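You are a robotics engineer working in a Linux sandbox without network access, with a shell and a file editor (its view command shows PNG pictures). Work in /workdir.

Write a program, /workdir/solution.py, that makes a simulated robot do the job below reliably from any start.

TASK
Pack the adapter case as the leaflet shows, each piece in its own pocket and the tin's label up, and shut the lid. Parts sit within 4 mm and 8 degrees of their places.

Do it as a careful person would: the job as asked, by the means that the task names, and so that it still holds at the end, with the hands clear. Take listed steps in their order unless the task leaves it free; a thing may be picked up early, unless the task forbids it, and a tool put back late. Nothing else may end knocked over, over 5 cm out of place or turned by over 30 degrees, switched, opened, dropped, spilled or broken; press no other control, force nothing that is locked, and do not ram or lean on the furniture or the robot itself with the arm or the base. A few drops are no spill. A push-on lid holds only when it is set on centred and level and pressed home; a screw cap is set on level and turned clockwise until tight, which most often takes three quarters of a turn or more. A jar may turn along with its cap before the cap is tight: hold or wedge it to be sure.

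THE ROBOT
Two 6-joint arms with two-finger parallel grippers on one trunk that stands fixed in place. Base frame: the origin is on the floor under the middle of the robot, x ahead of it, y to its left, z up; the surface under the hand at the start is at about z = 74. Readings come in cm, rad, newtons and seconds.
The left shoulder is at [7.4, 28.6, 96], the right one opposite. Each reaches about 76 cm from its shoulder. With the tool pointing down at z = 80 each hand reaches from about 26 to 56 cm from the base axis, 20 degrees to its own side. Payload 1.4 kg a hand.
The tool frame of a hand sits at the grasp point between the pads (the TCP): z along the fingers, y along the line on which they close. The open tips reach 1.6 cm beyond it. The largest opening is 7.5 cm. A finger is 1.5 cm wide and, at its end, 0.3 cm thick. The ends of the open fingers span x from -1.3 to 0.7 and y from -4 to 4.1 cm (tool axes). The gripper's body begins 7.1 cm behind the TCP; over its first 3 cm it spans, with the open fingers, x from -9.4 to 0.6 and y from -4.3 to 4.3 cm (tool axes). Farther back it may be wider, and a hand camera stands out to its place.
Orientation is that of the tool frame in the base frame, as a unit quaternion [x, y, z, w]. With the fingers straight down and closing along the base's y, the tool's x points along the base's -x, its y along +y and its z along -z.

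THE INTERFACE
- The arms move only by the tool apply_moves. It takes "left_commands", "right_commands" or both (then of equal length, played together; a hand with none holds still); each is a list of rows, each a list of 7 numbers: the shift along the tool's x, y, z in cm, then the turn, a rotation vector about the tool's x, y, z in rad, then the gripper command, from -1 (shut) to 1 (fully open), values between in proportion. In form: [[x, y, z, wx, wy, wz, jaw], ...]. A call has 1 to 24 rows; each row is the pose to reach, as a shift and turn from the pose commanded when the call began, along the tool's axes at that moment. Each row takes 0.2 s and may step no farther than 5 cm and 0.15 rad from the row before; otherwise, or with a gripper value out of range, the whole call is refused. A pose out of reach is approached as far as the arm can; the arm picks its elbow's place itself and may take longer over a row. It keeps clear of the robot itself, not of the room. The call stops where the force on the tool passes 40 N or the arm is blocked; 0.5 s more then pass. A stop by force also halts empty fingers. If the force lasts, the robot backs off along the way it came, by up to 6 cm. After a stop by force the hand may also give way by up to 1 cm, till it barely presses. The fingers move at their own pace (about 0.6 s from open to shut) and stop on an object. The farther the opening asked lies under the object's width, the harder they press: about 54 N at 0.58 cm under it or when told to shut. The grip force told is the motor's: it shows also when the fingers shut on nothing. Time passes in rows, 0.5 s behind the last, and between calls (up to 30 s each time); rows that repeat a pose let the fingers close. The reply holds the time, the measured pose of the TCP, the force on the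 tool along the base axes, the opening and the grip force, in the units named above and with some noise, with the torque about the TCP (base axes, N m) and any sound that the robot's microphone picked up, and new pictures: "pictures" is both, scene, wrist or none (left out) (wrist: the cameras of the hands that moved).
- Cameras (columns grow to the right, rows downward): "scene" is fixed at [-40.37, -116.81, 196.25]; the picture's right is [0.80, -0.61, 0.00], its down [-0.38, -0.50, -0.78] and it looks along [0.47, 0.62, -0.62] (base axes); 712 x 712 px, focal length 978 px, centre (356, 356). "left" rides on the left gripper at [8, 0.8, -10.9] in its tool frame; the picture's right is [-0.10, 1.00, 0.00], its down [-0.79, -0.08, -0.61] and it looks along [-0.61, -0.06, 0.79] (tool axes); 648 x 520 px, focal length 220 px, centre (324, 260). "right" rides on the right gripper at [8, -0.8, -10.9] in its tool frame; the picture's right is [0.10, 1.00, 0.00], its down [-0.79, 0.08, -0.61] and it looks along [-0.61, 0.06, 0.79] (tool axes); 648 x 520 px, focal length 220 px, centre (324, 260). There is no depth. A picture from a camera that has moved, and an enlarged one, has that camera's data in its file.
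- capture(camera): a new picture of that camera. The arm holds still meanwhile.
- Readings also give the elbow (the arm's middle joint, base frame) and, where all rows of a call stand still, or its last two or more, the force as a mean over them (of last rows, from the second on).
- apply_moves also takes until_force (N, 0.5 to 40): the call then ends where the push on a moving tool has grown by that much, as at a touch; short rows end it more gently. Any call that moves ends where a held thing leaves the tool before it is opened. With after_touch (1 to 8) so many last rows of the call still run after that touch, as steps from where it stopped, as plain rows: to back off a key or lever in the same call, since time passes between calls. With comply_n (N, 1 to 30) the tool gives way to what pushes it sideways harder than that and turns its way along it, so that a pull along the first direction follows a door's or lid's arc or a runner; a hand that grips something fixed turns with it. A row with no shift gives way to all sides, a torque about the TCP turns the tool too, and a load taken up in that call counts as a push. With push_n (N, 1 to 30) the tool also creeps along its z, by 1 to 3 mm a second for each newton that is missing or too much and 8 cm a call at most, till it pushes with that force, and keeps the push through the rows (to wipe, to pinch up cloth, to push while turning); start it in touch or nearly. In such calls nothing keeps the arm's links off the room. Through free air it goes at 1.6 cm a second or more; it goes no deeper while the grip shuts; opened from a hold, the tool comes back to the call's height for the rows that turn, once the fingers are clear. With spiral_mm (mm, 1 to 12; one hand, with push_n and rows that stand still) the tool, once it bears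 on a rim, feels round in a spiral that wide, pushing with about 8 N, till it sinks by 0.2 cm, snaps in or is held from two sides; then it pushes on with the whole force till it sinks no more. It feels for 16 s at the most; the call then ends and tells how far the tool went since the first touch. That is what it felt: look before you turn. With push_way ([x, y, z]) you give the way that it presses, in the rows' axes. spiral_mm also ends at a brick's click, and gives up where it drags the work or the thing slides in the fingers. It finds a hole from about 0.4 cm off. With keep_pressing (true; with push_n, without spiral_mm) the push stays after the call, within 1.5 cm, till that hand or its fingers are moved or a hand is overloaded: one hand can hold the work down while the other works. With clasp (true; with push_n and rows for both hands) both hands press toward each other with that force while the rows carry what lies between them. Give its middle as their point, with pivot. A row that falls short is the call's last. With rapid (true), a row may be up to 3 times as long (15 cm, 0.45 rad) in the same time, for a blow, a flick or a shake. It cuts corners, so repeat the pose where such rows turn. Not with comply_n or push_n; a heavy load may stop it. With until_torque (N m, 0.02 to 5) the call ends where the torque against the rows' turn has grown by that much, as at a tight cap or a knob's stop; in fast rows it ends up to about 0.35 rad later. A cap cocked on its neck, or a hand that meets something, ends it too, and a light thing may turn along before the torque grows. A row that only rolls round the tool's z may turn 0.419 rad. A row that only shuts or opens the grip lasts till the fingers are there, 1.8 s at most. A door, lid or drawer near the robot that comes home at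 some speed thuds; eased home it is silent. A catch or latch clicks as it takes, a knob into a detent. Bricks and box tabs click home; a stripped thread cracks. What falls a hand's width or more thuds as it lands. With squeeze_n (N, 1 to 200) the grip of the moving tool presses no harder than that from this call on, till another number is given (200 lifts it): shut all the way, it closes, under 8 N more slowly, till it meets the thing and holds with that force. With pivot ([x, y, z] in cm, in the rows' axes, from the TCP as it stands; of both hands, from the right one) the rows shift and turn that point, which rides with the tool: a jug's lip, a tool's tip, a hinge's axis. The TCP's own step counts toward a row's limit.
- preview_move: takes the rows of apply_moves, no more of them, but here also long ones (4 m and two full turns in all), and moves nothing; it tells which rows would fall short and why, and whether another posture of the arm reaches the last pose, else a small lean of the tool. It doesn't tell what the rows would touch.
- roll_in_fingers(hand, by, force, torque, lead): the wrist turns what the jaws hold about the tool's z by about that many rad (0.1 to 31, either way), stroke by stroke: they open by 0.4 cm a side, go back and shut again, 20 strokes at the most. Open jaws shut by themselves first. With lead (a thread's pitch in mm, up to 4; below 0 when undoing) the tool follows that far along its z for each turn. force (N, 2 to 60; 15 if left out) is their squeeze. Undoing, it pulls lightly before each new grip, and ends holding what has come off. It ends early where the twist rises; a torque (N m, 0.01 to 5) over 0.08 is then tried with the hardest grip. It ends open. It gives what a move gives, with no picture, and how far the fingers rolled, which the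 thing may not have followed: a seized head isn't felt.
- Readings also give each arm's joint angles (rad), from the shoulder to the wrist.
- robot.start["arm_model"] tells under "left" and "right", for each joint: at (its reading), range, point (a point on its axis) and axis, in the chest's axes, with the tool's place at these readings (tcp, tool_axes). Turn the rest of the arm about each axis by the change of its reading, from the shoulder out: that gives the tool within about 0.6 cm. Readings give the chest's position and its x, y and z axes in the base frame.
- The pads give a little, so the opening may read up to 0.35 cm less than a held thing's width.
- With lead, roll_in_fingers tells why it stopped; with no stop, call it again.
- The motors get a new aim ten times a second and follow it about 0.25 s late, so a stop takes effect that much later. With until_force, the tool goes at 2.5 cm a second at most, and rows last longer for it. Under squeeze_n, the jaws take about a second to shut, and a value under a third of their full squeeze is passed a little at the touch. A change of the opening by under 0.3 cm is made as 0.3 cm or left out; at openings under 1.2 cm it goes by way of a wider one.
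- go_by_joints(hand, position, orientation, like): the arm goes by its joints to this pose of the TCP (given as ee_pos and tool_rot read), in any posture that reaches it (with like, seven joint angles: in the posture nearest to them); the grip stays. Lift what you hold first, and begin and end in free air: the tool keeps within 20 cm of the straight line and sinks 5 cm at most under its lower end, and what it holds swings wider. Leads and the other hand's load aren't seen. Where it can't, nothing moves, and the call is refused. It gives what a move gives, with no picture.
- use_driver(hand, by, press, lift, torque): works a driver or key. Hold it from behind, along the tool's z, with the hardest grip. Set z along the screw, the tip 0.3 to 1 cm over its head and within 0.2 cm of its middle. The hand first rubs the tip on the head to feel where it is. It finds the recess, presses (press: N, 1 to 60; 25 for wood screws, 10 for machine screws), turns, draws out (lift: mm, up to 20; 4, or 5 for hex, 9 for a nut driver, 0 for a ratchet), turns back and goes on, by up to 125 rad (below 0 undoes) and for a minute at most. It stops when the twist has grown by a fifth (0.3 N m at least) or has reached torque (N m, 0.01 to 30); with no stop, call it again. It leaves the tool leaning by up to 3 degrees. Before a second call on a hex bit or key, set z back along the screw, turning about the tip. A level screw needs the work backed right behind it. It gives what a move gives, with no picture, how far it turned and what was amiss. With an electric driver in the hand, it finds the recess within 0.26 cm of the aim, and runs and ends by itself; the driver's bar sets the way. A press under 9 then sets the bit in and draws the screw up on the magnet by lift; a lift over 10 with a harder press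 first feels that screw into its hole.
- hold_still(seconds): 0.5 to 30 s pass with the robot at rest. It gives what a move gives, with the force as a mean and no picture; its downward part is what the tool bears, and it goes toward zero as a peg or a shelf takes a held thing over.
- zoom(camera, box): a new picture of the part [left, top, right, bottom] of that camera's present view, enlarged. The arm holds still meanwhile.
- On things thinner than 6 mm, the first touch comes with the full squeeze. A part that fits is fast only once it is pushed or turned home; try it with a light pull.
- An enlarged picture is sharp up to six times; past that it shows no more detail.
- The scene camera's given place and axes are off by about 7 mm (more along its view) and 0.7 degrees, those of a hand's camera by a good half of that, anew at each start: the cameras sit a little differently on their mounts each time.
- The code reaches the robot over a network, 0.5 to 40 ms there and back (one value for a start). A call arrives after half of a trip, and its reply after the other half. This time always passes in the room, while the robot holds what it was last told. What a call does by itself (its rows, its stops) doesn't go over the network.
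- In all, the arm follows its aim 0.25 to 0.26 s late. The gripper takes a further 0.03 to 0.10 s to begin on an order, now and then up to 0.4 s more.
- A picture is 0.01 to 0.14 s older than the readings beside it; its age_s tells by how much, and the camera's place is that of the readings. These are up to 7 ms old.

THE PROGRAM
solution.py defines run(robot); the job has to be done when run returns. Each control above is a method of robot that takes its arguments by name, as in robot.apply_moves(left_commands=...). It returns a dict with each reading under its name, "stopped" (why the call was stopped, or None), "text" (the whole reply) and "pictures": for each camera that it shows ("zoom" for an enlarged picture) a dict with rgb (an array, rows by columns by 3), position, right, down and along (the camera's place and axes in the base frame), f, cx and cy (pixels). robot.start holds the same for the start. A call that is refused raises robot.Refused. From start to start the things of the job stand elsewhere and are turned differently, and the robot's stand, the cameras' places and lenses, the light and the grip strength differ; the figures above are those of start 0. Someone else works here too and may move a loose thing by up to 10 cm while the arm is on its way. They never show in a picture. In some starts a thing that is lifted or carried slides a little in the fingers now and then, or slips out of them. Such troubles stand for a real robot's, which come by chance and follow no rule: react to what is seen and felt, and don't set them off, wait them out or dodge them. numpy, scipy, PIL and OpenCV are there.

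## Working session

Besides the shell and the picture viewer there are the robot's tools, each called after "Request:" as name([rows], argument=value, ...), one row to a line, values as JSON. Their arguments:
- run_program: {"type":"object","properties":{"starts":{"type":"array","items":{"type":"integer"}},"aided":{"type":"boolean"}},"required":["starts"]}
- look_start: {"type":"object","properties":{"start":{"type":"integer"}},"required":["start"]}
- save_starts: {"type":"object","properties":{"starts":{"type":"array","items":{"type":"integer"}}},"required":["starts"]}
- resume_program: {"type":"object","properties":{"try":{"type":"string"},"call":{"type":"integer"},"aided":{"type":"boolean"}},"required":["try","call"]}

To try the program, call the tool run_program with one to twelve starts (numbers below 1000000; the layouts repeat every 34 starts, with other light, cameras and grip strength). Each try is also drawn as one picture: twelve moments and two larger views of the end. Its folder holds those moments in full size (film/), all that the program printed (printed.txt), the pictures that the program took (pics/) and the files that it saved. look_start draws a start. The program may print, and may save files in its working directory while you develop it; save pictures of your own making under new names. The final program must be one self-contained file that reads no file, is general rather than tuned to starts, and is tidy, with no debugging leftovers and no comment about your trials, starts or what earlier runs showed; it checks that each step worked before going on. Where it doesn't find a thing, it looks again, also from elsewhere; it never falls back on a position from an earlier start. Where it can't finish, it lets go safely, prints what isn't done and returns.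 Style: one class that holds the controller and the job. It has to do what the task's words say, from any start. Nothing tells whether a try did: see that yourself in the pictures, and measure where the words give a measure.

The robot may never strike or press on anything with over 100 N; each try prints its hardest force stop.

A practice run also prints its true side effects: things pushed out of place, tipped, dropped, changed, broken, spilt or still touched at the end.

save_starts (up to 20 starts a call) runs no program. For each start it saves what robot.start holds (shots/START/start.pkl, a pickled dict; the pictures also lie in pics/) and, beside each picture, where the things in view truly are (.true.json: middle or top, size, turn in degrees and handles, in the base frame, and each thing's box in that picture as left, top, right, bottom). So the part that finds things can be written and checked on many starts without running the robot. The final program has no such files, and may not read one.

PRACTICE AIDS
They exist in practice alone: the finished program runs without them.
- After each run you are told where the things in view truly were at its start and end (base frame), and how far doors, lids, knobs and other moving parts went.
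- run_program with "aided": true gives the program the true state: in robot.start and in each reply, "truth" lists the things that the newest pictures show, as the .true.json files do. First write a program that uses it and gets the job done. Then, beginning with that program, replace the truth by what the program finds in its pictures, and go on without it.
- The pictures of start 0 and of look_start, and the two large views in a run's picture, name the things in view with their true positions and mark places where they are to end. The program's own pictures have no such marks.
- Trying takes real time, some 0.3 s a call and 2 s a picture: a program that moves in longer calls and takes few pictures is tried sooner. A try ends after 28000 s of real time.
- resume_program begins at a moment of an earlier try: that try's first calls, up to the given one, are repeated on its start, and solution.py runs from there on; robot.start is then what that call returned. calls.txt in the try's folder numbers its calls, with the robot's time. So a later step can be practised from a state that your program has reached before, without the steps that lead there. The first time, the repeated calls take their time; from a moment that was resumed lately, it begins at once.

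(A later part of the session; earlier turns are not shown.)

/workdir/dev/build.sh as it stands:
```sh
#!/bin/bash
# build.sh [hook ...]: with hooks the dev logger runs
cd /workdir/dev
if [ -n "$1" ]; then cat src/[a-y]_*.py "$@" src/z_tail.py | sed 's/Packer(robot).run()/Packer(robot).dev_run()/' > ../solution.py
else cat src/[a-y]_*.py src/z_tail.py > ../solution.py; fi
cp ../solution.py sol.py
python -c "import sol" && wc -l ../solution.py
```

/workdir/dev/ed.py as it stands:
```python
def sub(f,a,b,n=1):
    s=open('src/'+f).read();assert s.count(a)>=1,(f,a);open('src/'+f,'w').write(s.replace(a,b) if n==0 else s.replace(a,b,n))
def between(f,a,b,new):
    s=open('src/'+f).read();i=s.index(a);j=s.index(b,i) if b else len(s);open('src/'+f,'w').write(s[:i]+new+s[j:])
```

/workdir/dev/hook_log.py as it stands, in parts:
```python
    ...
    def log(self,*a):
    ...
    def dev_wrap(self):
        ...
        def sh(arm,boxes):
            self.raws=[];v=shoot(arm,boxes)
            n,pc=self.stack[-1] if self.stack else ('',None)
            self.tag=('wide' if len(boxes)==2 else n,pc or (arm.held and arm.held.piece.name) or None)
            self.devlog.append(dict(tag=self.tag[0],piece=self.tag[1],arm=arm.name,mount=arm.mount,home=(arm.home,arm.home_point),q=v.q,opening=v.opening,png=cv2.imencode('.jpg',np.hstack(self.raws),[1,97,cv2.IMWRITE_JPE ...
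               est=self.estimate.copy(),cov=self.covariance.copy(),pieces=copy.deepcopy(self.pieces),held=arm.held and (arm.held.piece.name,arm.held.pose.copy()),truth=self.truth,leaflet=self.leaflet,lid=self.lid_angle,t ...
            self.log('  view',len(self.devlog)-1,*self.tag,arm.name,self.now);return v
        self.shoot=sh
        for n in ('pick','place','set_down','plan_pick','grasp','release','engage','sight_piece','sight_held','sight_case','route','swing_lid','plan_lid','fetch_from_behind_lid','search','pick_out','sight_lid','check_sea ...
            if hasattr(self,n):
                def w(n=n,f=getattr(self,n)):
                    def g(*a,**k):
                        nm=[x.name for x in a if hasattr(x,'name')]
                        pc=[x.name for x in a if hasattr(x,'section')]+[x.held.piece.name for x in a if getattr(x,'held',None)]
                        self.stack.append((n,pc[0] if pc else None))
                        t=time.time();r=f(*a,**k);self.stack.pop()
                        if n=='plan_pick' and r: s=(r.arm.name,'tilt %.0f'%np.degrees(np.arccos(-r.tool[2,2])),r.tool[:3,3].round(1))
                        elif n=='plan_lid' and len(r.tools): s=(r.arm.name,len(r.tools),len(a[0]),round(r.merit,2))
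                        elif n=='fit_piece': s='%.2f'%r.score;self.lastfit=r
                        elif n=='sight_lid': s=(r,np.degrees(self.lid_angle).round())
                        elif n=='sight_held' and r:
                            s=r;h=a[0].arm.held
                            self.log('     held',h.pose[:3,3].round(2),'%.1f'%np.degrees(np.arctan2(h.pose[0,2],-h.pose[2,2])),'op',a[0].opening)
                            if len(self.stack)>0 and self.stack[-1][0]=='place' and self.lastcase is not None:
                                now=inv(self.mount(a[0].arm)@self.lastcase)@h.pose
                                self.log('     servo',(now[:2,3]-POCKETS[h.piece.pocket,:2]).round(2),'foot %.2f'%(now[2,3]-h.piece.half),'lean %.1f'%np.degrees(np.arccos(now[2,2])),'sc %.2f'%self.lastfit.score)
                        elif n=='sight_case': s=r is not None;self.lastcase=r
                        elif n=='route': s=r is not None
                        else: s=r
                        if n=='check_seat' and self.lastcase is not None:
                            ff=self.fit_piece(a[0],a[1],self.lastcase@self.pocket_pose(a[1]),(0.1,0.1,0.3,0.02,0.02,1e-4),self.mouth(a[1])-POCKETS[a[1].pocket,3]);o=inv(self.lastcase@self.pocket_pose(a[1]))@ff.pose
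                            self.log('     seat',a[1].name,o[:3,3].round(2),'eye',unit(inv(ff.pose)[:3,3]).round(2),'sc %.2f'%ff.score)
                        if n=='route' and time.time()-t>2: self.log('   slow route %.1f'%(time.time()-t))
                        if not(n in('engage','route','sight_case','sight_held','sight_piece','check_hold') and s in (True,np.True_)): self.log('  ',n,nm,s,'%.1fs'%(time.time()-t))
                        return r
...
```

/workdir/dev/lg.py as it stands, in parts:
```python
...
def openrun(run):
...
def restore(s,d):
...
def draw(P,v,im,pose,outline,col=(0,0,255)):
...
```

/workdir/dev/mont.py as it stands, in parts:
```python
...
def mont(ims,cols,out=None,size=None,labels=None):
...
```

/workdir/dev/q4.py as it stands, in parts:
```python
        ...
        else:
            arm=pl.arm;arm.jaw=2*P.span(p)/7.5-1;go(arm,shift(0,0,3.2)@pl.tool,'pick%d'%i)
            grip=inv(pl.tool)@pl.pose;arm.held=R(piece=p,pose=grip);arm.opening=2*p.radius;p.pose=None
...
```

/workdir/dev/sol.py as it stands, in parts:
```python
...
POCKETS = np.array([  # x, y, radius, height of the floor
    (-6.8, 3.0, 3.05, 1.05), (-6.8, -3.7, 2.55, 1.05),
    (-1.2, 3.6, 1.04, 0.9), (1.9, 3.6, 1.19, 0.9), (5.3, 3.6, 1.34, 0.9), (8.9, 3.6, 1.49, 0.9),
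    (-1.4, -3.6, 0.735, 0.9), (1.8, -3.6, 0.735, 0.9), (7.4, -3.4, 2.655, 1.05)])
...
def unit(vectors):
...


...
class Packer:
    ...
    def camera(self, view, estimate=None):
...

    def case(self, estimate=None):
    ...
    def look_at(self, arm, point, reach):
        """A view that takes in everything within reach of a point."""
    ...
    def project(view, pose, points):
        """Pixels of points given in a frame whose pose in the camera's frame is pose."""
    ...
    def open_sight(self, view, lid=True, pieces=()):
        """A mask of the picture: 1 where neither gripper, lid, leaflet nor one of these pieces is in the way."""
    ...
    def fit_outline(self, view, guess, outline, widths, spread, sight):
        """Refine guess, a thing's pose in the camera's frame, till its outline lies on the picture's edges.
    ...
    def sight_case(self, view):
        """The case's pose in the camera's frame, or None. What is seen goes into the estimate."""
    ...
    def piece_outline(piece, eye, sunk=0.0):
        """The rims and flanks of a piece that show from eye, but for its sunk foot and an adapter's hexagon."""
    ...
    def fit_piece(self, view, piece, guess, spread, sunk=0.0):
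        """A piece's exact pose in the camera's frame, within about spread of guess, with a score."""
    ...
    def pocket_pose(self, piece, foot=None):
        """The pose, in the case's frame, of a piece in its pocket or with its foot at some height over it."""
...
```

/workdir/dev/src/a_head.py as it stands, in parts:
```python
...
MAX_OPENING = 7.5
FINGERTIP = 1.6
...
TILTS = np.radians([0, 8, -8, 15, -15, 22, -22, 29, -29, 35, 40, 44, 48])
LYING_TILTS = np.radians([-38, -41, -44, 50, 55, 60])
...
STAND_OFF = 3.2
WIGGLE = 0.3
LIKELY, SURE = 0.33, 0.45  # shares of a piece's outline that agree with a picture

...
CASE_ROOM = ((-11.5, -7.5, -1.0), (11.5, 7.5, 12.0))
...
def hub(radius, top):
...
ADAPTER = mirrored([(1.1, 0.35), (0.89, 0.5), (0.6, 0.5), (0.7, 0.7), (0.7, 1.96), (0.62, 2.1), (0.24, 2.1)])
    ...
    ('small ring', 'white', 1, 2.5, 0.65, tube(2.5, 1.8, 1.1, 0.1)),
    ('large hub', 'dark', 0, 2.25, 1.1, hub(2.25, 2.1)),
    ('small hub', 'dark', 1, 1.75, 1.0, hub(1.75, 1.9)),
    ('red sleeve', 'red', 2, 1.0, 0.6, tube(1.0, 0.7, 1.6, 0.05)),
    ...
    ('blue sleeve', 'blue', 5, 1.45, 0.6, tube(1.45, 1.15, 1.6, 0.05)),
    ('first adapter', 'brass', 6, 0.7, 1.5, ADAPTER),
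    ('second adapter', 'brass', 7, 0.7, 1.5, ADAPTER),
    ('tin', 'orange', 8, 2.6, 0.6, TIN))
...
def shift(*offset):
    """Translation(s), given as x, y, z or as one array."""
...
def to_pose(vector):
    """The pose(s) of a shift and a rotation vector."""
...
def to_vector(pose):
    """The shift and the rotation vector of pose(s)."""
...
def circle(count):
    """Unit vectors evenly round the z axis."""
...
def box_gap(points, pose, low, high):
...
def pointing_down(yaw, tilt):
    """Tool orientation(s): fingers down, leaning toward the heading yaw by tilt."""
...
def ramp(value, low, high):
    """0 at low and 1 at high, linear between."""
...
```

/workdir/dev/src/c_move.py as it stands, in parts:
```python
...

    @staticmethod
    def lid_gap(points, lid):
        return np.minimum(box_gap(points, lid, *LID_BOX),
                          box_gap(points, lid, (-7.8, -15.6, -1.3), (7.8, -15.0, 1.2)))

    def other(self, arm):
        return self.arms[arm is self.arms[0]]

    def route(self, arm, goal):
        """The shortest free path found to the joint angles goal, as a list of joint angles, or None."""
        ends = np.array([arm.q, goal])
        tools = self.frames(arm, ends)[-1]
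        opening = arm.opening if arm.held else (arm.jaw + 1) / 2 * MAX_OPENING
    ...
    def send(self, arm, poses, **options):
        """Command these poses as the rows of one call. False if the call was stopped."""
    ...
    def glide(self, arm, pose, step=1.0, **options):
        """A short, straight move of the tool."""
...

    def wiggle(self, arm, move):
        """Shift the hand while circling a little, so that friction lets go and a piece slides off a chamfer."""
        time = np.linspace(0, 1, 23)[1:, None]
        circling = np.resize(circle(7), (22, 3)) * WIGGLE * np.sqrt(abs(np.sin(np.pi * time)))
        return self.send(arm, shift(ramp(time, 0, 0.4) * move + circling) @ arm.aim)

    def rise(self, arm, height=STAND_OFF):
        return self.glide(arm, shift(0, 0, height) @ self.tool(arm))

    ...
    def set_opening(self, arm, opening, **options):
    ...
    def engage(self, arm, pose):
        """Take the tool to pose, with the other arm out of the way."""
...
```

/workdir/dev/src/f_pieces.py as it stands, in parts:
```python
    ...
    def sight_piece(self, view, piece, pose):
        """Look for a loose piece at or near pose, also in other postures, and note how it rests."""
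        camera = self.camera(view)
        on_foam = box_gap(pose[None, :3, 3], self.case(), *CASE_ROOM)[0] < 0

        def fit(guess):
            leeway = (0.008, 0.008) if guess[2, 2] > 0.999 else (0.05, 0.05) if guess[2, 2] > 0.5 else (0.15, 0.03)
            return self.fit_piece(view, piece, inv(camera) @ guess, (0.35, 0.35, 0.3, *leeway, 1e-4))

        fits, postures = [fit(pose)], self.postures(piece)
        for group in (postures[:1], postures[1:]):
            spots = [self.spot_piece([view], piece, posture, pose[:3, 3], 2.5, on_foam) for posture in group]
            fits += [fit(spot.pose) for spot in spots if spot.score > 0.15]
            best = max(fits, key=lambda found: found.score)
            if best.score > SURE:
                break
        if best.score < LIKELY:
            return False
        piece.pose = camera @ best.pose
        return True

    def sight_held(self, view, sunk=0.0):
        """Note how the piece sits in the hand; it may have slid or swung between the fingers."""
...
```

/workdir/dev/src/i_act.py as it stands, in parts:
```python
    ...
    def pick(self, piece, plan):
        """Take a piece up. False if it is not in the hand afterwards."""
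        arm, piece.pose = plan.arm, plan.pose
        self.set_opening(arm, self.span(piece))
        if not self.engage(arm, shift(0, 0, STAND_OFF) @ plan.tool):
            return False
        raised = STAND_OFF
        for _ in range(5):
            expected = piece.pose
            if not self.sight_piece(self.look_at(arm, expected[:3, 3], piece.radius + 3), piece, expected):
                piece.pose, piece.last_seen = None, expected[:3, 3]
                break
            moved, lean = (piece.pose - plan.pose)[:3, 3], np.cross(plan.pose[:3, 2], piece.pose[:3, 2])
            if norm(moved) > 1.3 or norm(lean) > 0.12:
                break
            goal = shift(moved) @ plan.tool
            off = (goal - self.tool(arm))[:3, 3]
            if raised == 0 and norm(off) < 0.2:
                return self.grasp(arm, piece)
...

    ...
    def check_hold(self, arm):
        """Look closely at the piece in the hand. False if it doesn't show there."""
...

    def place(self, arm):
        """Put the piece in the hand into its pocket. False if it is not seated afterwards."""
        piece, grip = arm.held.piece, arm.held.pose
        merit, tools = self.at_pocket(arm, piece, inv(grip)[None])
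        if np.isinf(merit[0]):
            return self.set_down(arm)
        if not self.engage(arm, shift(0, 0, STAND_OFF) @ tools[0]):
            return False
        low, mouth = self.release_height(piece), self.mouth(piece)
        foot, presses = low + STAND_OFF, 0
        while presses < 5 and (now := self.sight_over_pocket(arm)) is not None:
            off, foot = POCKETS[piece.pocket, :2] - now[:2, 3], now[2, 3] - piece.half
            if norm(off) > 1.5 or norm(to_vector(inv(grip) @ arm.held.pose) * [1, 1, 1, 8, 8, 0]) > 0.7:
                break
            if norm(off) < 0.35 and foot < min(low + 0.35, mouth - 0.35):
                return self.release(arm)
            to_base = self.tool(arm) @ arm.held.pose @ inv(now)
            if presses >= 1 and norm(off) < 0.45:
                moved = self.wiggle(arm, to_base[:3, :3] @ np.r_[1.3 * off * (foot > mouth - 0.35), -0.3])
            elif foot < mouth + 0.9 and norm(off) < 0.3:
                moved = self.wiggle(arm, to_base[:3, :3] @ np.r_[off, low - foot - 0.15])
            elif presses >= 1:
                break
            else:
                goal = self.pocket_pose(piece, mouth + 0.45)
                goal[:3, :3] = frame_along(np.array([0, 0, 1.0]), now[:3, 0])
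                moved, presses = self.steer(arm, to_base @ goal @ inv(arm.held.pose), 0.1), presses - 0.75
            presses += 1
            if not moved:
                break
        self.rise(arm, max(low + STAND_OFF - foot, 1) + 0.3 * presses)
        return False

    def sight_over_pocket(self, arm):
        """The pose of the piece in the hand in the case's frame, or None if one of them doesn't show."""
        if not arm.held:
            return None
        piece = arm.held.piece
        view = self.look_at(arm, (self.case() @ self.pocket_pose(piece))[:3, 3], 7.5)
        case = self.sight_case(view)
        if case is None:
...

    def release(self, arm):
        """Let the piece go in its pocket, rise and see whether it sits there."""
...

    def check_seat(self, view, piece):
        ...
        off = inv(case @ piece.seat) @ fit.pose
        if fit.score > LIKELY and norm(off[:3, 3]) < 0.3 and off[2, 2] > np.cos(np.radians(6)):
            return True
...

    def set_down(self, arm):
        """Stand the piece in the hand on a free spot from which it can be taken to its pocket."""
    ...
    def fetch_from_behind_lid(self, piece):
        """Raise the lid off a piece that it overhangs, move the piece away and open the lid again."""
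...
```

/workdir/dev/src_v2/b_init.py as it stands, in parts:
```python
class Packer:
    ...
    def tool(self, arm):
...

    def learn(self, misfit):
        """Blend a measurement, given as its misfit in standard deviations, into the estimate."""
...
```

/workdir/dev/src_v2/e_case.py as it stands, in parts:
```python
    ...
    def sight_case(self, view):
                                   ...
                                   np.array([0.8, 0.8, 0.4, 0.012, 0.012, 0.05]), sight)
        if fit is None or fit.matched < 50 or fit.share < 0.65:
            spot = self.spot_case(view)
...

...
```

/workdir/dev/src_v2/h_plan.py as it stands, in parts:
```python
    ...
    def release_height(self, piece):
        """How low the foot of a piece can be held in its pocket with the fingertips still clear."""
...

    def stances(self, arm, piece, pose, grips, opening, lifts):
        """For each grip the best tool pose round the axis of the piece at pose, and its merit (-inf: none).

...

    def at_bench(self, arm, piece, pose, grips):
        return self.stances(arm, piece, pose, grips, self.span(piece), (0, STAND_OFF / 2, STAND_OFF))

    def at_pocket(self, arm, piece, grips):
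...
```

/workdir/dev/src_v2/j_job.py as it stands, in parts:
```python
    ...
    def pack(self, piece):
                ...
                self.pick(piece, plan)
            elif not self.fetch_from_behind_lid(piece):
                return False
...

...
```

```bash
cd /workdir/dev; ./build.sh hook_log.py; cat > r4.py <<'E'
from lg import *
for run in sys.argv[1:]:
    s,L=openrun(run);o=[]
    for k,d in enumerate(L):
        if d['tag'] in('place','release'):
            P,v,p=restore(s,d)
            if d['tag']=='release' and p is None: pass
            fit=P.fit_outline(v,inv(P.camera(v))@P.case(),P.case_outline,(0.9,0.6,0.35,0.2,0.12),np.array([0.8,0.8,0.4,0.012,0.012,0.05]),P.open_sight(v,pieces=P.pieces))
            pk=p.pocket if p else 0
            J=np.c_[np.eye(3),-np.cross(np.r_[POCKETS[pk,:2],2.3],np.eye(3)).T]
            sd=np.sqrt(np.diag(J@fit.covariance@J.T))
            o.append((k,fit.matched,round(fit.share,2),sd.round(2)))
    print(run,len(o),'matched pct',np.percentile([x[1] for x in o],[10,50]),'share',np.percentile([x[2] for x in o],[10,50]))
    print('; '.join('%d %d %.2f %s'%x for x in o if x[1]<60 or x[2]<0.7))
E
python r4.py 018_start2 018_start19 018_start13
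```

```text
1452 ../solution.py
018_start2 133 matched pct [ 49.2 106. ] share [0.98 1.  ]
36 58 1.00 [0.02 0.03 0.05]; 37 56 1.00 [0.02 0.03 0.05]; 38 54 1.00 [0.02 0.03 0.05]; 51 49 1.00 [0.05 0.03 0.09]; 54 53 1.00 [0.05 0.03 0.09]; 55 52 1.00 [0.05 0.03 0.09]; 56 52 1.00 [0.05 0.03 0.09]; 57 52 1.00 [0.05 0.03 0.09]; 58 53 1.00 [0.05 0.03 0.09]; 61 56 1.00 [0.05 0.03 0.09]; 63 49 1.00 [0.05 0.04 0.09]; 66 54 1.00 [0.05 0.03 0.09]; 67 55 1.00 [0.05 0.03 0.09]; 68 51 1.00 [0.04 0.03 0.09]; 70 55 0.96 [0.05 0.04 0.09]; 71 52 0.98 [0.05 0.04 0.09]; 72 53 1.00 [0.05 0.03 0.09]; 175 47 1.00 [0.03 0.02 0.07]; 177 55 0.98 [0.02 0.02 0.05]; 178 44 0.96 [0.03 0.03 0.07]; 180 55 1.00 [0.02 0.02 0.05]; 181 47 0.98 [0.03 0.03 0.06]; 183 56 1.00 [0.02 0.02 0.05]; 184 45 0.92 [0.03 0.02 0.05]; 186 54 1.00 [0.02 0.02 0.05]; 187 49 0.98 [0.03 0.02 0.05]; 188 34 1.00 [0.06 0.04 0.09]; 190 57 1.00 [0.02 0.02 0.05]; 191 42 0.98 [0.04 0.03 0.06]; 193 57 0.98 [0.02 0.02 0.05]; 194 49 0.98 [0.02 0.02 0.05]; 195 33 0.97 [0.1  0.05 0.14]; 198 50 0.98 [0.02 0.02 0.05]; 200 57 0.98 [0.02 0.02 0.04]; 201 43 0.98 [0.04 0.03 0.06]; 203 58 1.00 [0.02 0.02 0.05]; 204 48 0.94 [0.03 0.02 0.05]; 206 59 1.00 [0.02 0.02 0.05]; 207 42 0.98 [0.03 0.02 0.05]
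018_start19 72 matched pct [33.2 88. ] share [0.83 0.98]
26 55 1.00 [0.02 0.03 0.07]; 46 50 0.98 [0.05 0.03 0.09]; 107 52 0.84 [0.03 0.03 0.05]; 108 29 0.83 [0.08 0.08 0.12]; 111 53 0.82 [0.04 0.04 0.06]; 112 31 0.82 [0.07 0.07 0.11]; 115 53 0.84 [0.04 0.04 0.07]; 116 30 0.83 [0.08 0.08 0.12]; 119 59 0.87 [0.04 0.04 0.07]; 120 37 0.88 [0.06 0.06 0.1 ]; 123 51 0.81 [0.04 0.04 0.07]; 124 30 0.83 [0.08 0.08 0.12]; 127 52 0.84 [0.04 0.04 0.07]; 128 33 0.87 [0.06 0.06 0.1 ]; 131 48 0.77 [0.04 0.04 0.07]; 134 51 0.80 [0.04 0.04 0.05]; 135 30 0.83 [0.08 0.08 0.12]; 138 50 0.81 [0.04 0.04 0.07]; 139 35 0.90 [0.06 0.06 0.1 ]; 142 52 0.83 [0.04 0.04 0.07]; 143 33 0.87 [0.07 0.07 0.11]; 146 52 0.80 [0.03 0.04 0.05]; 147 31 0.86 [0.07 0.07 0.12]
018_start13 18 matched pct [ 67.1 107.5] share [0.98 1.  ]
```

```bash
cd /workdir/dev; cat > r5.py <<'E'
from lg import *
V={}
for run in ('018_start2','018_start19','018_start13','016_start2','016_start13'):
    s,L=openrun(run)
    for k,d in enumerate(L):
        if d['piece'] and 'hub' in d['piece'] and d['tag']=='release':
            P,v,p=restore(s,d);c=P.sight_case(v);V.setdefault(p.name,[]).append((P,v,p,c))
ims=[]
for n,vs in V.items():
    for P,v,p,c in vs[:3]:
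        im=v.raw[...,::-1].copy();im=(255*(im/255)**0.6).astype(np.uint8);pose=c@P.pocket_pose(p)
        draw(P,v,im,pose,lambda e:P.piece_outline(p,e,2.2));u=P.project(v,pose,[[0,0,1]])[0].astype(int)
        ims.append(im[max(u[1]-130,0):u[1]+130,max(u[0]-160,0):u[0]+160])
    for P,v,p,c in vs:
        f=P.fit_piece(v,p,c@P.pocket_pose(p),(0.1,0.1,0.3,0.004,0.004,1e-4),2.2);o=inv(c@P.pocket_pose(p))@f.pose;e=unit(inv(f.pose)[:3,3])
        h=unit(e*[1,1,0]);print(n,'toward eye %.2f z %.2f'%(o[:3,3]@h,o[2,3]),'elev %.2f'%e[2],'%.2f'%f.score)
mont(ims,3,'m0.png',(560,455))
E
python r5.py
```

```text
large hub toward eye 0.01 z -0.20 elev 0.90 0.69
large hub toward eye 0.02 z -0.21 elev 0.90 0.64
large hub toward eye -0.08 z -0.13 elev 0.80 0.65
large hub toward eye -0.04 z -0.22 elev 0.90 0.68
large hub toward eye -0.05 z -0.12 elev 0.80 0.64
small hub toward eye -0.06 z -0.26 elev 0.89 0.62
small hub toward eye -0.06 z -0.26 elev 0.90 0.61
small hub toward eye -0.18 z -0.29 elev 0.88 0.55
small hub toward eye -0.13 z -0.27 elev 0.89 0.61
small hub toward eye -0.11 z -0.17 elev 0.73 0.54
```

View /workdir/dev/m0.png

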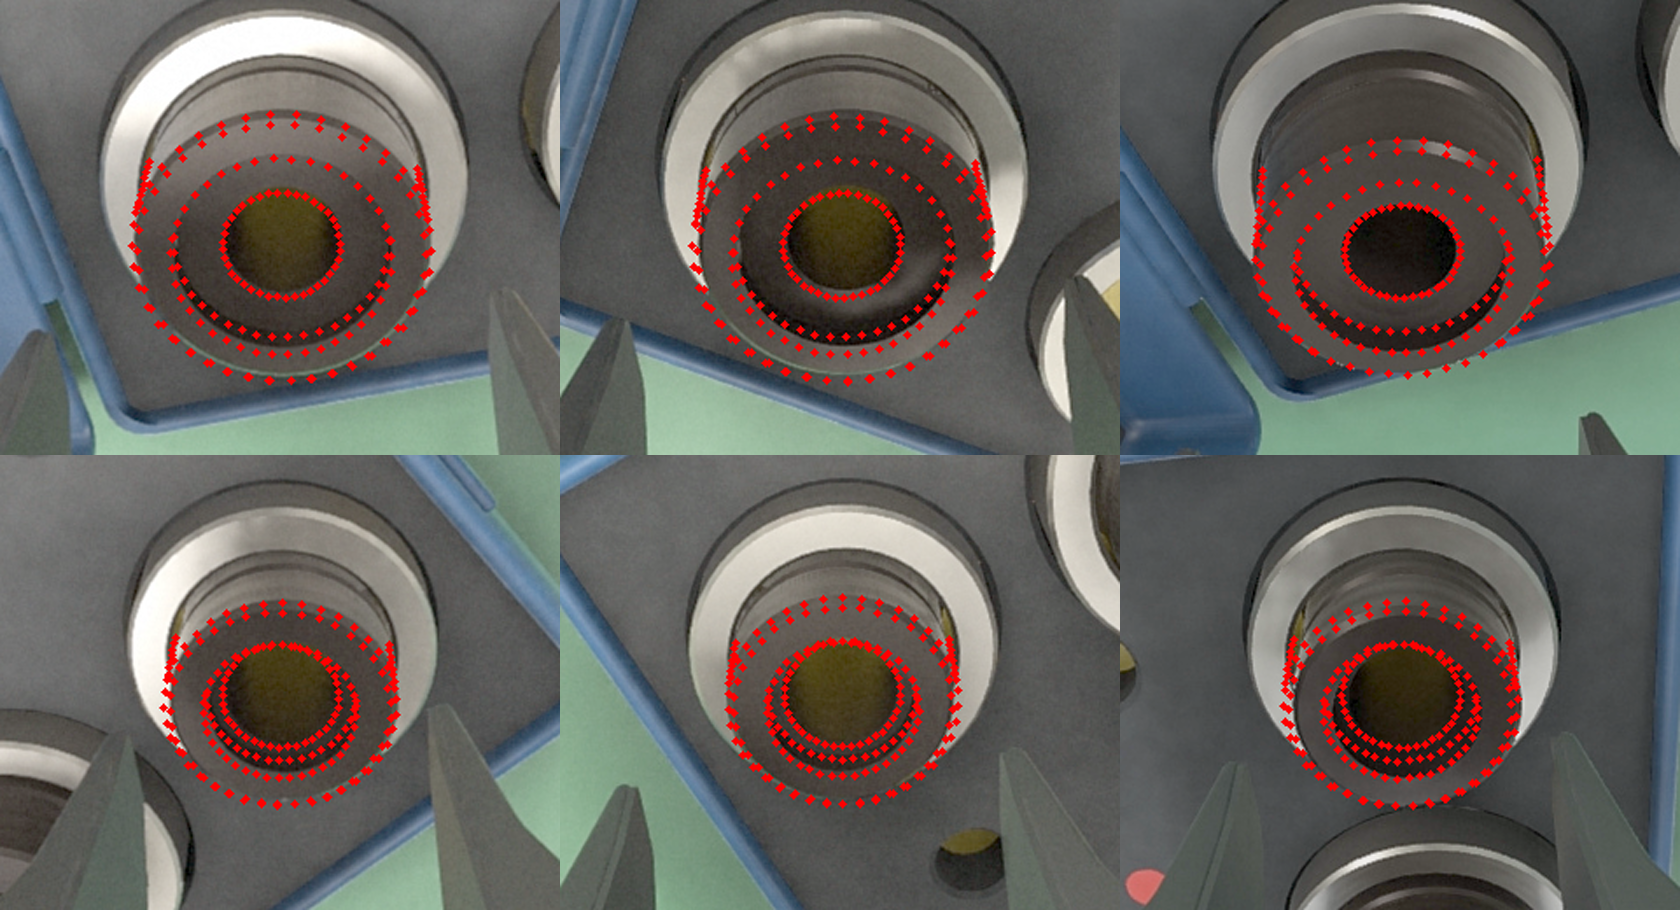

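```bash
cd /workdir/dev; for r in 018_start2 018_start19; do awk '/  view/{n=$4" "$5} /held \[/{print n,$NF}' ../runs/$r/trace.txt | sort | uniq -c | sort -k2,3 -k1,1nr | awk '{k=$2" "$3; if(k!=p) printf "%s %s; ",k,$4; p=k}'; echo; done
cat > r5.py <<'E'
from lg import *
import sol
V={}
for run in ('018_start2','018_start19','018_start13','016_start2','016_start13'):
    s,L=openrun(run);seen=set()
    for k,d in enumerate(L):
        if d['piece'] and 'hub' in d['piece'] and d['tag']=='release':
            P,v,p=restore(s,d);c=P.sight_case(v);V.setdefault(p.name,[]).append((P,v,p,c))
def hub2(radius,top,rec,dep,bore): return [(radius, top - 0.11), (radius - 0.095, top), (rec, top), (rec, top - dep),(bore, top - dep), (bore, -top), (radius - 0.05, -top), (radius, 0.05 - top)]
for n,vs in V.items():
  R0,top=vs[0][2].radius,vs[0][2].half
  for r,rec,dep,bore in ((0,.6,.5,.9),(.03,.6,.5,.9),(.03,.6,.4,.9),(.03,.63,.4,.9),(.03,.63,.4,.88),(.03,.63,.45,.885),(.03,.63,.5,.885),(.05,.65,.4,.87),(.05,.65,.5,.87)):
    o_=[]
    for P,v,p,c in vs:
        p.section=np.array(hub2(R0-r,top,R0-rec,dep,bore))
        f=P.fit_piece(v,p,c@P.pocket_pose(p),(0.1,0.1,0.3,0.004,0.004,1e-4),2.2);o=inv(c@P.pocket_pose(p))@f.pose;e=unit(inv(f.pose)[:3,3])
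        h=unit(e*[1,1,0]);o_.append((o[:3,3]@h,o[2,3],f.score))
    print(n,r,rec,dep,bore,np.mean(o_,0).round(3))
E
python r5.py
```

```text
blue sleeve 2.79; first adapter 1.26; large hub 4.41; large ring 5.91; purple sleeve 2.49; red sleeve 1.86; second adapter 1.26; small hub 3.45; small ring 4.95; tin left 5.04; yellow sleeve 2.22; 
blue sleeve 2.81; first adapter 1.25; large hub 4.42; large ring 5.91; purple sleeve 2.51; red sleeve 1.91; second adapter 1.25; small hub 3.43; small ring 4.95; tin left 5.08; yellow sleeve 2.21; 
large hub 0 0.6 0.5 0.9 [-0.03 -0.18  0.66]
large hub 0.03 0.6 0.5 0.9 [ 0.06 -0.05  0.64]
large hub 0.03 0.6 0.4 0.9 [ 0.07 -0.07  0.6 ]
large hub 0.03 0.63 0.4 0.9 [ 0.1  -0.    0.62]
large hub 0.03 0.63 0.4 0.88 [0.11 0.01 0.62]
large hub 0.03 0.63 0.45 0.885 [0.11 0.01 0.65]
large hub 0.03 0.63 0.5 0.885 [0.1  0.04 0.66]
large hub 0.05 0.65 0.4 0.87 [0.19 0.14 0.63]
large hub 0.05 0.65 0.5 0.87 [0.19 0.19 0.66]
small hub 0 0.6 0.5 0.9 [-0.11 -0.25  0.59]
small hub 0.03 0.6 0.5 0.9 [ 0.01 -0.07  0.57]
small hub 0.03 0.6 0.4 0.9 [ 0.01 -0.09  0.54]
small hub 0.03 0.63 0.4 0.9 [ 0.05 -0.01  0.57]
small hub 0.03 0.63 0.4 0.88 [ 0.06 -0.01  0.57]
small hub 0.03 0.63 0.45 0.885 [ 0.05 -0.    0.59]
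small hub 0.03 0.63 0.5 0.885 [0.05 0.01 0.59]
small hub 0.05 0.65 0.4 0.87 [0.17 0.17 0.58]
small hub 0.05 0.65 0.5 0.87 [0.17 0.19 0.58]
```

```bash
cd /workdir/dev; python - <<'E'
from ed import *
sub('a_head.py','WIGGLE = 0.3\n','HOVER = 0.55\nWIDE_CIRCLES, NARROW_CIRCLES = 0.6, 0.3\n')
sub('a_head.py','hub(2.25, 2.1)','hub(2.235, 2.1)');sub('a_head.py','hub(1.75, 1.9)','hub(1.725, 1.9)')
sub('a_head.py',"6, 0.7, 1.5, ADAPTER","6, 0.7, 1.7, ADAPTER");sub('a_head.py',"7, 0.7, 1.5, ADAPTER","7, 0.7, 1.7, ADAPTER")
between('c_move.py','    def wiggle(','    def rise(','''    def wiggle(self, arm, radius, move=(0, 0, 0), sink=0.0):
        """Shift the hand, then sink it, all in dwindling circles: they loosen the joints' friction."""
        time = np.linspace(0, 1, 25)[1:, None]
        circles = np.resize(circle(7), (24, 3)) * radius * np.minimum(8 * time, (1 - time) * 8 / 7)
        return self.send(arm, shift(circles + ramp(time, 0, 0.2) * move + ramp(time, 0.2, 1) * [0, 0, -sink]) @ arm.aim)

''')
sub('e_case.py','fit.matched < 50 or fit.share < 0.65','fit.matched < 22 or fit.share < 0.65 + 2 / fit.matched')
between('h_plan.py','    @staticmethod\n    def grips','    def stances','''    @staticmethod
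    def grips(piece, lying=False):
        """Poses of the tool in a piece's frame, one for each tilt. A lying piece is taken with the very tips."""
        tilts = LYING_TILTS if lying else TILTS
        overlap = 0.5 + 0 * tilts if lying else np.minimum((0.95 - 0.7 * abs(np.sin(tilts))) / np.cos(tilts), 0.8)
        return shift(0, 0, piece.waist) @ pointing_down(0 * tilts, tilts) @ shift(np.outer(overlap - FINGERTIP, [0, 0, 1]))

    def span(self, piece, pose):
        """How far the fingers are opened to go round a piece at pose; in the case there is less room."""
        return min(2 * piece.radius + 0.7 if self.in_case(pose) else 2 * piece.girth + 1.5, MAX_OPENING)

''')
sub('h_plan.py','self.span(piece), (0','self.span(piece, pose), (0')
sub('b_init.py','    def learn(','''    def in_case(self, pose):
        return box_gap(pose[None, :3, 3], self.case(), *CASE_ROOM)[0] < 0

    def learn(''')
sub('f_pieces.py','''        on_foam = box_gap(pose[None, :3, 3], self.case(), *CASE_ROOM)[0] < 0
''','')
sub('f_pieces.py','2.5, on_foam) for posture','2.5, self.in_case(pose)) for posture')
sub('i_act.py','''self.set_opening(arm, self.span(piece))
        if not self.engage''','''self.set_opening(arm, self.span(piece, piece.pose))
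        if not self.engage''')
sub('i_act.py','''            self.set_opening(arm, self.span(piece))
            self.rise(arm)''','''            self.set_opening(arm, self.span(piece, piece.pose))
            self.rise(arm)''')
sub('i_act.py','self.set_opening(arm, self.span(piece))','self.set_opening(arm, self.span(piece, spot))')
between('i_act.py','    def place(','    def release(','''    def place(self, arm):
        """Put the piece in the hand into its pocket. False if it is not seated afterwards."""
        piece = arm.held.piece
        merit, tools = self.at_pocket(arm, piece, inv(arm.held.pose)[None])
        if np.isinf(merit[0]):
            return self.set_down(arm)
        above = shift(0, 0, STAND_OFF) @ tools[0]
        if not self.engage(arm, above):
            return False
        low, drift = self.release_height(piece), np.zeros(3)
        for _ in range(4):
            seen = self.hover(arm, drift)
            if not seen:
                break
            hovering = arm.aim
            self.wiggle(arm, NARROW_CIRCLES, seen.off + drift, seen.foot - low + 0.25)
            seen = self.sight_over_pocket(arm, blind=True)
            if not seen:
                break
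            if seen.foot < self.mouth(piece) - 0.35 and norm(seen.off) < 0.4:
                if seen.foot > low + 0.4:
                    self.wiggle(arm, NARROW_CIRCLES, sink=seen.foot - low)
                return bool(arm.held) and self.release(arm)
            drift = np.clip(drift + 0.5 * seen.off, -0.15, 0.15)
            self.wiggle(arm, WIDE_CIRCLES, (hovering - arm.aim)[:3, 3] + 0.5 * seen.off)
        self.rise(arm, above[2, 3] - self.tool(arm)[2, 3])
        return False

    def hover(self, arm, drift):
        """Centre the piece in the hand just above its pocket, allowing for a drift on the way down.

        Gives the last sighting, or None if the piece or the case turns out to be far from where it was.
        """
        if not arm.held:
            return None
        grip, height = arm.held.pose, self.mouth(arm.held.piece) + HOVER
        for tolerance in (0.12, 0.12, 0.12, 0.16, 0.2, 0.25, 0.3):
            seen = self.sight_over_pocket(arm)
            if not seen or norm(seen.off) > 1.5 or norm(to_vector(inv(grip) @ arm.held.pose) * [1, 1, 1, 8, 8, 0]) > 0.7:
                break
            move = seen.off + drift + [0, 0, height - seen.foot]
            if norm(move) > 0.9 or norm(seen.lean) > 0.035:
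                middle = (self.tool(arm) @ arm.held.pose)[:3, 3]
                self.glide(arm, to_pose(np.r_[middle + move, seen.lean]) @ shift(-middle) @ self.tool(arm))
                self.wiggle(arm, WIDE_CIRCLES)
            elif norm(move[:2]) > tolerance or move[2] > HOVER - 0.1:
                self.wiggle(arm, WIDE_CIRCLES, move)
            else:
                return seen
        return None

    def sight_over_pocket(self, arm, blind=False):
        """The height of the held piece's foot, and the shift (off) and turn (lean) that line it up with its pocket.

        None if the piece doesn't show, or the case; but blind makes do with where the case was seen before.
        """
        if not arm.held:
            return None
        piece = arm.held.piece
        view = self.look_at(arm, (self.case() @ self.pocket_pose(piece))[:3, 3], 7.5)
        case = self.sight_case(view)
        if case is None and not blind:
            return None
        case = self.case() if case is None else self.camera(view) @ case
        mouth = case @ self.pocket_pose(piece, self.mouth(piece))
        if not (self.sight_held(view, -(inv(mouth) @ self.tool(arm) @ arm.held.pose)[2, 3]) or self.check_hold(arm)):
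            return None
        pose = self.tool(arm) @ arm.held.pose
        x, y, z = (inv(mouth) @ pose @ shift(0, 0, -piece.half))[:3, 3]
        return Record(foot=self.mouth(piece) + piece.half + z, off=-case[:3, :2] @ [x, y], lean=np.cross(pose[:3, 2], case[:3, 2]))

''')
sub('i_act.py','if fit.score > LIKELY and norm(off[:3, 3]) < 0.3 and','if fit.score > LIKELY and norm(off[:2, 3]) < 0.3 and -0.45 < off[2, 3] < 0.3 and')
sub('j_job.py','elif not self.fetch_from_behind_lid(piece):','elif self.in_case(piece.pose) or not self.fetch_from_behind_lid(piece):')
s=open('hook_log.py').read()
i=s.index("                            if len(self.stack)>0 and");j=s.index("                        elif n=='sight_case'")
s=s[:i]+"""                        elif n=='sight_over_pocket' and r:
                            s=True;self.log('     servo',(-r.off[:2]).round(2),'foot %.2f'%r.foot,'lean %.1f'%np.degrees(norm(r.lean)),'sc %.2f'%self.lastfit.score)
                        elif n=='grasp': s=(r,a[0].opening) if not r else r
"""+s[j:]
s=s.replace("'check_hold') and s in","'check_hold','sight_over_pocket') and s in").replace("'inspect','let_go'","'inspect','let_go','sight_over_pocket'")
s=s.replace("self.tag=('wide' if len(boxes)==2 else n,","self.tag=('wide' if len(boxes)==2 else n.replace('sight_over_pocket','place'),")
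open('hook_log.py','w').write(s)
E
sed -i 's/P.span(p)/P.span(p,pl.pose)/' q4.py; ./build.sh hook_log.py
```

```text
1480 ../solution.py
```

Request:
run_program(starts=[2,19,13], aided=true)

```text
start 2: the program ran to its end; ended at 718 s after 383 calls; force stops 0; side effects: none; picture: runs/020_start2/film.png
truly, at the start (base frame, cm): adapter case middle [34.0, 3.5, 75.3], turned -175.0 degrees; large pilot ring middle [46.0, 19.4, 75.1], turned 94.0 degrees; large drive hub middle [31.6, 35.9, 76.1], turned -14.0 degrees; small pilot ring middle [56.3, 6.9, 75.1], turned -45.0 degrees; small drive hub middle [27.0, 21.0, 75.9], turned -81.0 degrees; red injector sleeve middle [30.3, -26.5, 75.6], turned -51.0 degrees; yellow injector sleeve middle [57.9, -8.1, 75.6], turned 111.0 degrees; purple injector sleeve middle [51.5, -27.9, 75.6], turned 68.0 degrees; blue injector sleeve middle [32.9, -34.2, 75.6], turned -81.0 degrees; brass adapter middle [43.7, -24.3, 76.1], turned 174.0 degrees; brass adapter middle [40.6, -18.1, 76.1], turned -128.0 degrees; seal tin middle [37.8, 17.3, 75.3], turned -105.0 degrees; blue square plug middle [29.0, 62.3, 74.8], turned 180.0 degrees; yellow square plug middle [24.0, 62.3, 74.8], turned 180.0 degrees; red square plug middle [34.0, 62.3, 74.8], turned 180.0 degrees; green square plug middle [39.0, 62.3, 74.8], turned 180.0 degrees
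truly, at the end (base frame, cm): adapter case middle [34.0, 3.6, 75.3], turned -175.0 degrees; large pilot ring middle [41.0, 1.2, 76.1], turned 144.0 degrees; large drive hub middle [41.0, 1.2, 77.1], turned -25.0 degrees; small pilot ring middle [40.5, 7.9, 76.1], turned -63.0 degrees; small drive hub middle [40.5, 7.9, 76.9], turned -83.0 degrees; red injector sleeve middle [35.5, 0.1, 76.4], turned 96.0 degrees; yellow injector sleeve middle [32.5, -0.2, 76.4], turned 93.0 degrees; purple injector sleeve middle [29.1, -0.5, 76.4], turned 75.0 degrees; blue injector sleeve middle [25.5, -0.8, 76.4], turned -68.0 degrees; brass adapter middle [35.1, 7.3, 76.9], turned -136.0 degrees; brass adapter middle [31.9, 7.0, 76.9], turned 10.0 degrees; seal tin middle [26.4, 6.2, 76.3], turned 171.0 degrees; yellow square plug middle [24.0, 62.3, 74.8], turned 180.0 degrees; blue square plug middle [29.0, 62.3, 74.8], turned 180.0 degrees; red square plug middle [34.0, 62.3, 74.8], turned 180.0 degrees; green square plug middle [39.0, 62.3, 74.8], turned 180.0 degrees
truly, parts that move: adapter case lid turns from 0 (shut) to 105 (open) degrees: 105 at the start, 105 to 105 on the way, 105 at the end; brown mailer left inner wall turns from 90 (shut) to 0 (open) degrees: -0 at the start, -0 to -0 on the way, -0 at the end
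lid False
[]

start 19: the program ran to its end; ended at 573 s after 312 calls; force stops 0; side effects: none; picture: runs/020_start19/film.png
truly, at the start (base frame, cm): adapter case middle [34.9, -2.5, 75.3], turned 72.0 degrees; large pilot ring middle [25.2, 27.1, 75.1], turned -13.0 degrees; large drive hub middle [46.2, 31.1, 76.1], turned 81.0 degrees; small pilot ring middle [51.8, -11.3, 75.1], turned 173.0 degrees; small drive hub middle [36.8, 27.1, 75.9], turned -165.0 degrees; red injector sleeve middle [46.1, -43.3, 75.6], turned 83.0 degrees; yellow injector sleeve middle [40.5, -39.9, 75.6], turned 51.0 degrees; purple injector sleeve middle [31.8, -25.5, 75.6], turned -145.0 degrees; blue injector sleeve middle [40.3, -20.4, 75.6], turned -26.0 degrees; brass adapter middle [22.6, -20.9, 76.1], turned -42.0 degrees; brass adapter middle [59.8, -6.0, 76.1], turned -28.0 degrees; seal tin middle [58.4, 9.4, 75.3], turned -18.0 degrees; blue square plug middle [29.0, 57.3, 74.8], turned 180.0 degrees; red square plug middle [34.0, 57.3, 74.8], turned 180.0 degrees; yellow square plug middle [24.0, 57.3, 74.8], turned 180.0 degrees; green square plug middle [39.0, 57.3, 74.8], turned 180.0 degrees
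truly, at the end (base frame, cm): adapter case middle [34.9, -2.5, 75.3], turned 72.0 degrees; large pilot ring middle [30.0, -8.0, 76.1], turned -39.0 degrees; large drive hub middle [29.9, -8.0, 77.1], turned 2.0 degrees; small pilot ring middle [36.3, -10.1, 76.1], turned -175.0 degrees; small drive hub middle [36.3, -10.2, 76.9], turned -108.0 degrees; red injector sleeve middle [31.1, -2.6, 76.4], turned 149.0 degrees; yellow injector sleeve middle [32.1, 0.4, 76.4], turned 116.0 degrees; purple injector sleeve middle [33.2, 3.6, 76.4], turned -110.0 degrees; blue injector sleeve middle [34.3, 7.1, 76.4], turned 31.0 degrees; brass adapter middle [39.0, -1.9, 76.9], turned -9.0 degrees; brass adapter middle [38.0, -4.9, 76.9], turned -16.0 degrees; seal tin middle [40.5, 3.5, 76.3], turned -44.0 degrees; yellow square plug middle [24.0, 57.3, 74.8], turned 180.0 degrees; blue square plug middle [29.0, 57.3, 74.8], turned 180.0 degrees; red square plug middle [34.0, 57.3, 74.8], turned 180.0 degrees; green square plug middle [39.0, 57.3, 74.8], turned 180.0 degrees
truly, parts that move: adapter case lid turns from 0 (shut) to 105 (open) degrees: 105 at the start, 105 to 105 on the way, 105 at the end
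lid False
[]

start 13: the program ran to its end; ended at 684 s after 401 calls; force stops 0; side effects: none; picture: runs/020_start13/film.png
truly, at the start (base frame, cm): adapter case middle [42.6, 6.2, 75.3], turned -178.0 degrees; large pilot ring middle [47.6, 38.7, 75.1], turned 83.0 degrees; large drive hub middle [39.3, 35.2, 76.1], turned -115.0 degrees; small pilot ring middle [26.3, 24.4, 75.1], turned 111.0 degrees; small drive hub middle [59.1, 26.1, 75.9], turned -62.0 degrees; red injector sleeve middle [37.2, 21.6, 75.6], turned -52.0 degrees; yellow injector sleeve middle [43.5, -13.2, 75.6], turned -110.0 degrees; purple injector sleeve middle [54.4, -20.5, 75.6], turned 48.0 degrees; blue injector sleeve middle [23.9, -6.8, 75.6], turned 162.0 degrees; brass adapter middle [31.7, -28.7, 76.1], turned 170.0 degrees; brass adapter middle [42.4, -25.3, 76.1], turned 96.0 degrees; seal tin middle [27.6, 35.0, 75.3], turned 71.0 degrees; adapter case lid middle [43.0, -6.0, 83.3], turned to 105.0 degrees (shut 0.0, open 105.0)
truly, at the end (base frame, cm): adapter case middle [42.6, 6.2, 75.3], turned -178.0 degrees; large pilot ring middle [49.4, 3.5, 76.1], turned -13.0 degrees; large drive hub middle [49.4, 3.5, 77.1], turned -135.0 degrees; small pilot ring middle [49.3, 10.1, 76.1], turned 68.0 degrees; red injector sleeve middle [43.9, 2.6, 76.4], turned -27.0 degrees; blue injector sleeve middle [33.8, 2.3, 76.4], turned 88.0 degrees; brass adapter middle [40.7, 9.8, 76.9], turned 172.0 degrees; brass adapter middle [43.9, 9.9, 76.9], turned 135.0 degrees; seal tin middle [35.0, 9.3, 76.3], turned 28.0 degrees; o-ring carton middle [36.5, -54.5, 74.8], turned -96.0 degrees; nozzle carton middle [45.5, -54.5, 74.9], turned -82.0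 degrees; brown mailer left inner wall middle [33.0, -66.9, 74.1], turned to -0.0 degrees (shut 90.0, open 0.0); brown mailer left wall top middle [33.0, -70.0, 74.1], turned to -0.0 degrees (shut 90.0, open 0.0); yellow square plug middle [24.0, 72.3, 74.8], turned 180.0 degrees; blue square plug middle [29.0, 72.3, 74.8], turned 180.0 degrees; red square plug middle [34.0, 72.3, 74.8], turned 180.0 degrees
truly, parts that move: adapter case lid turns from 0 (shut) to 105 (open) degrees: 105 at the start, -0 to 105 on the way, -0 at the end; brown mailer left inner wall turns from 90 (shut) to 0 (open) degrees: -0 at the start, -0 to -0 on the way, -0 at the end; brown mailer left wall top turns from 90 (shut) to 0 (open) degrees: -0 at the start, -0 to -0 on the way, -0 at the end
lid True
[]
```

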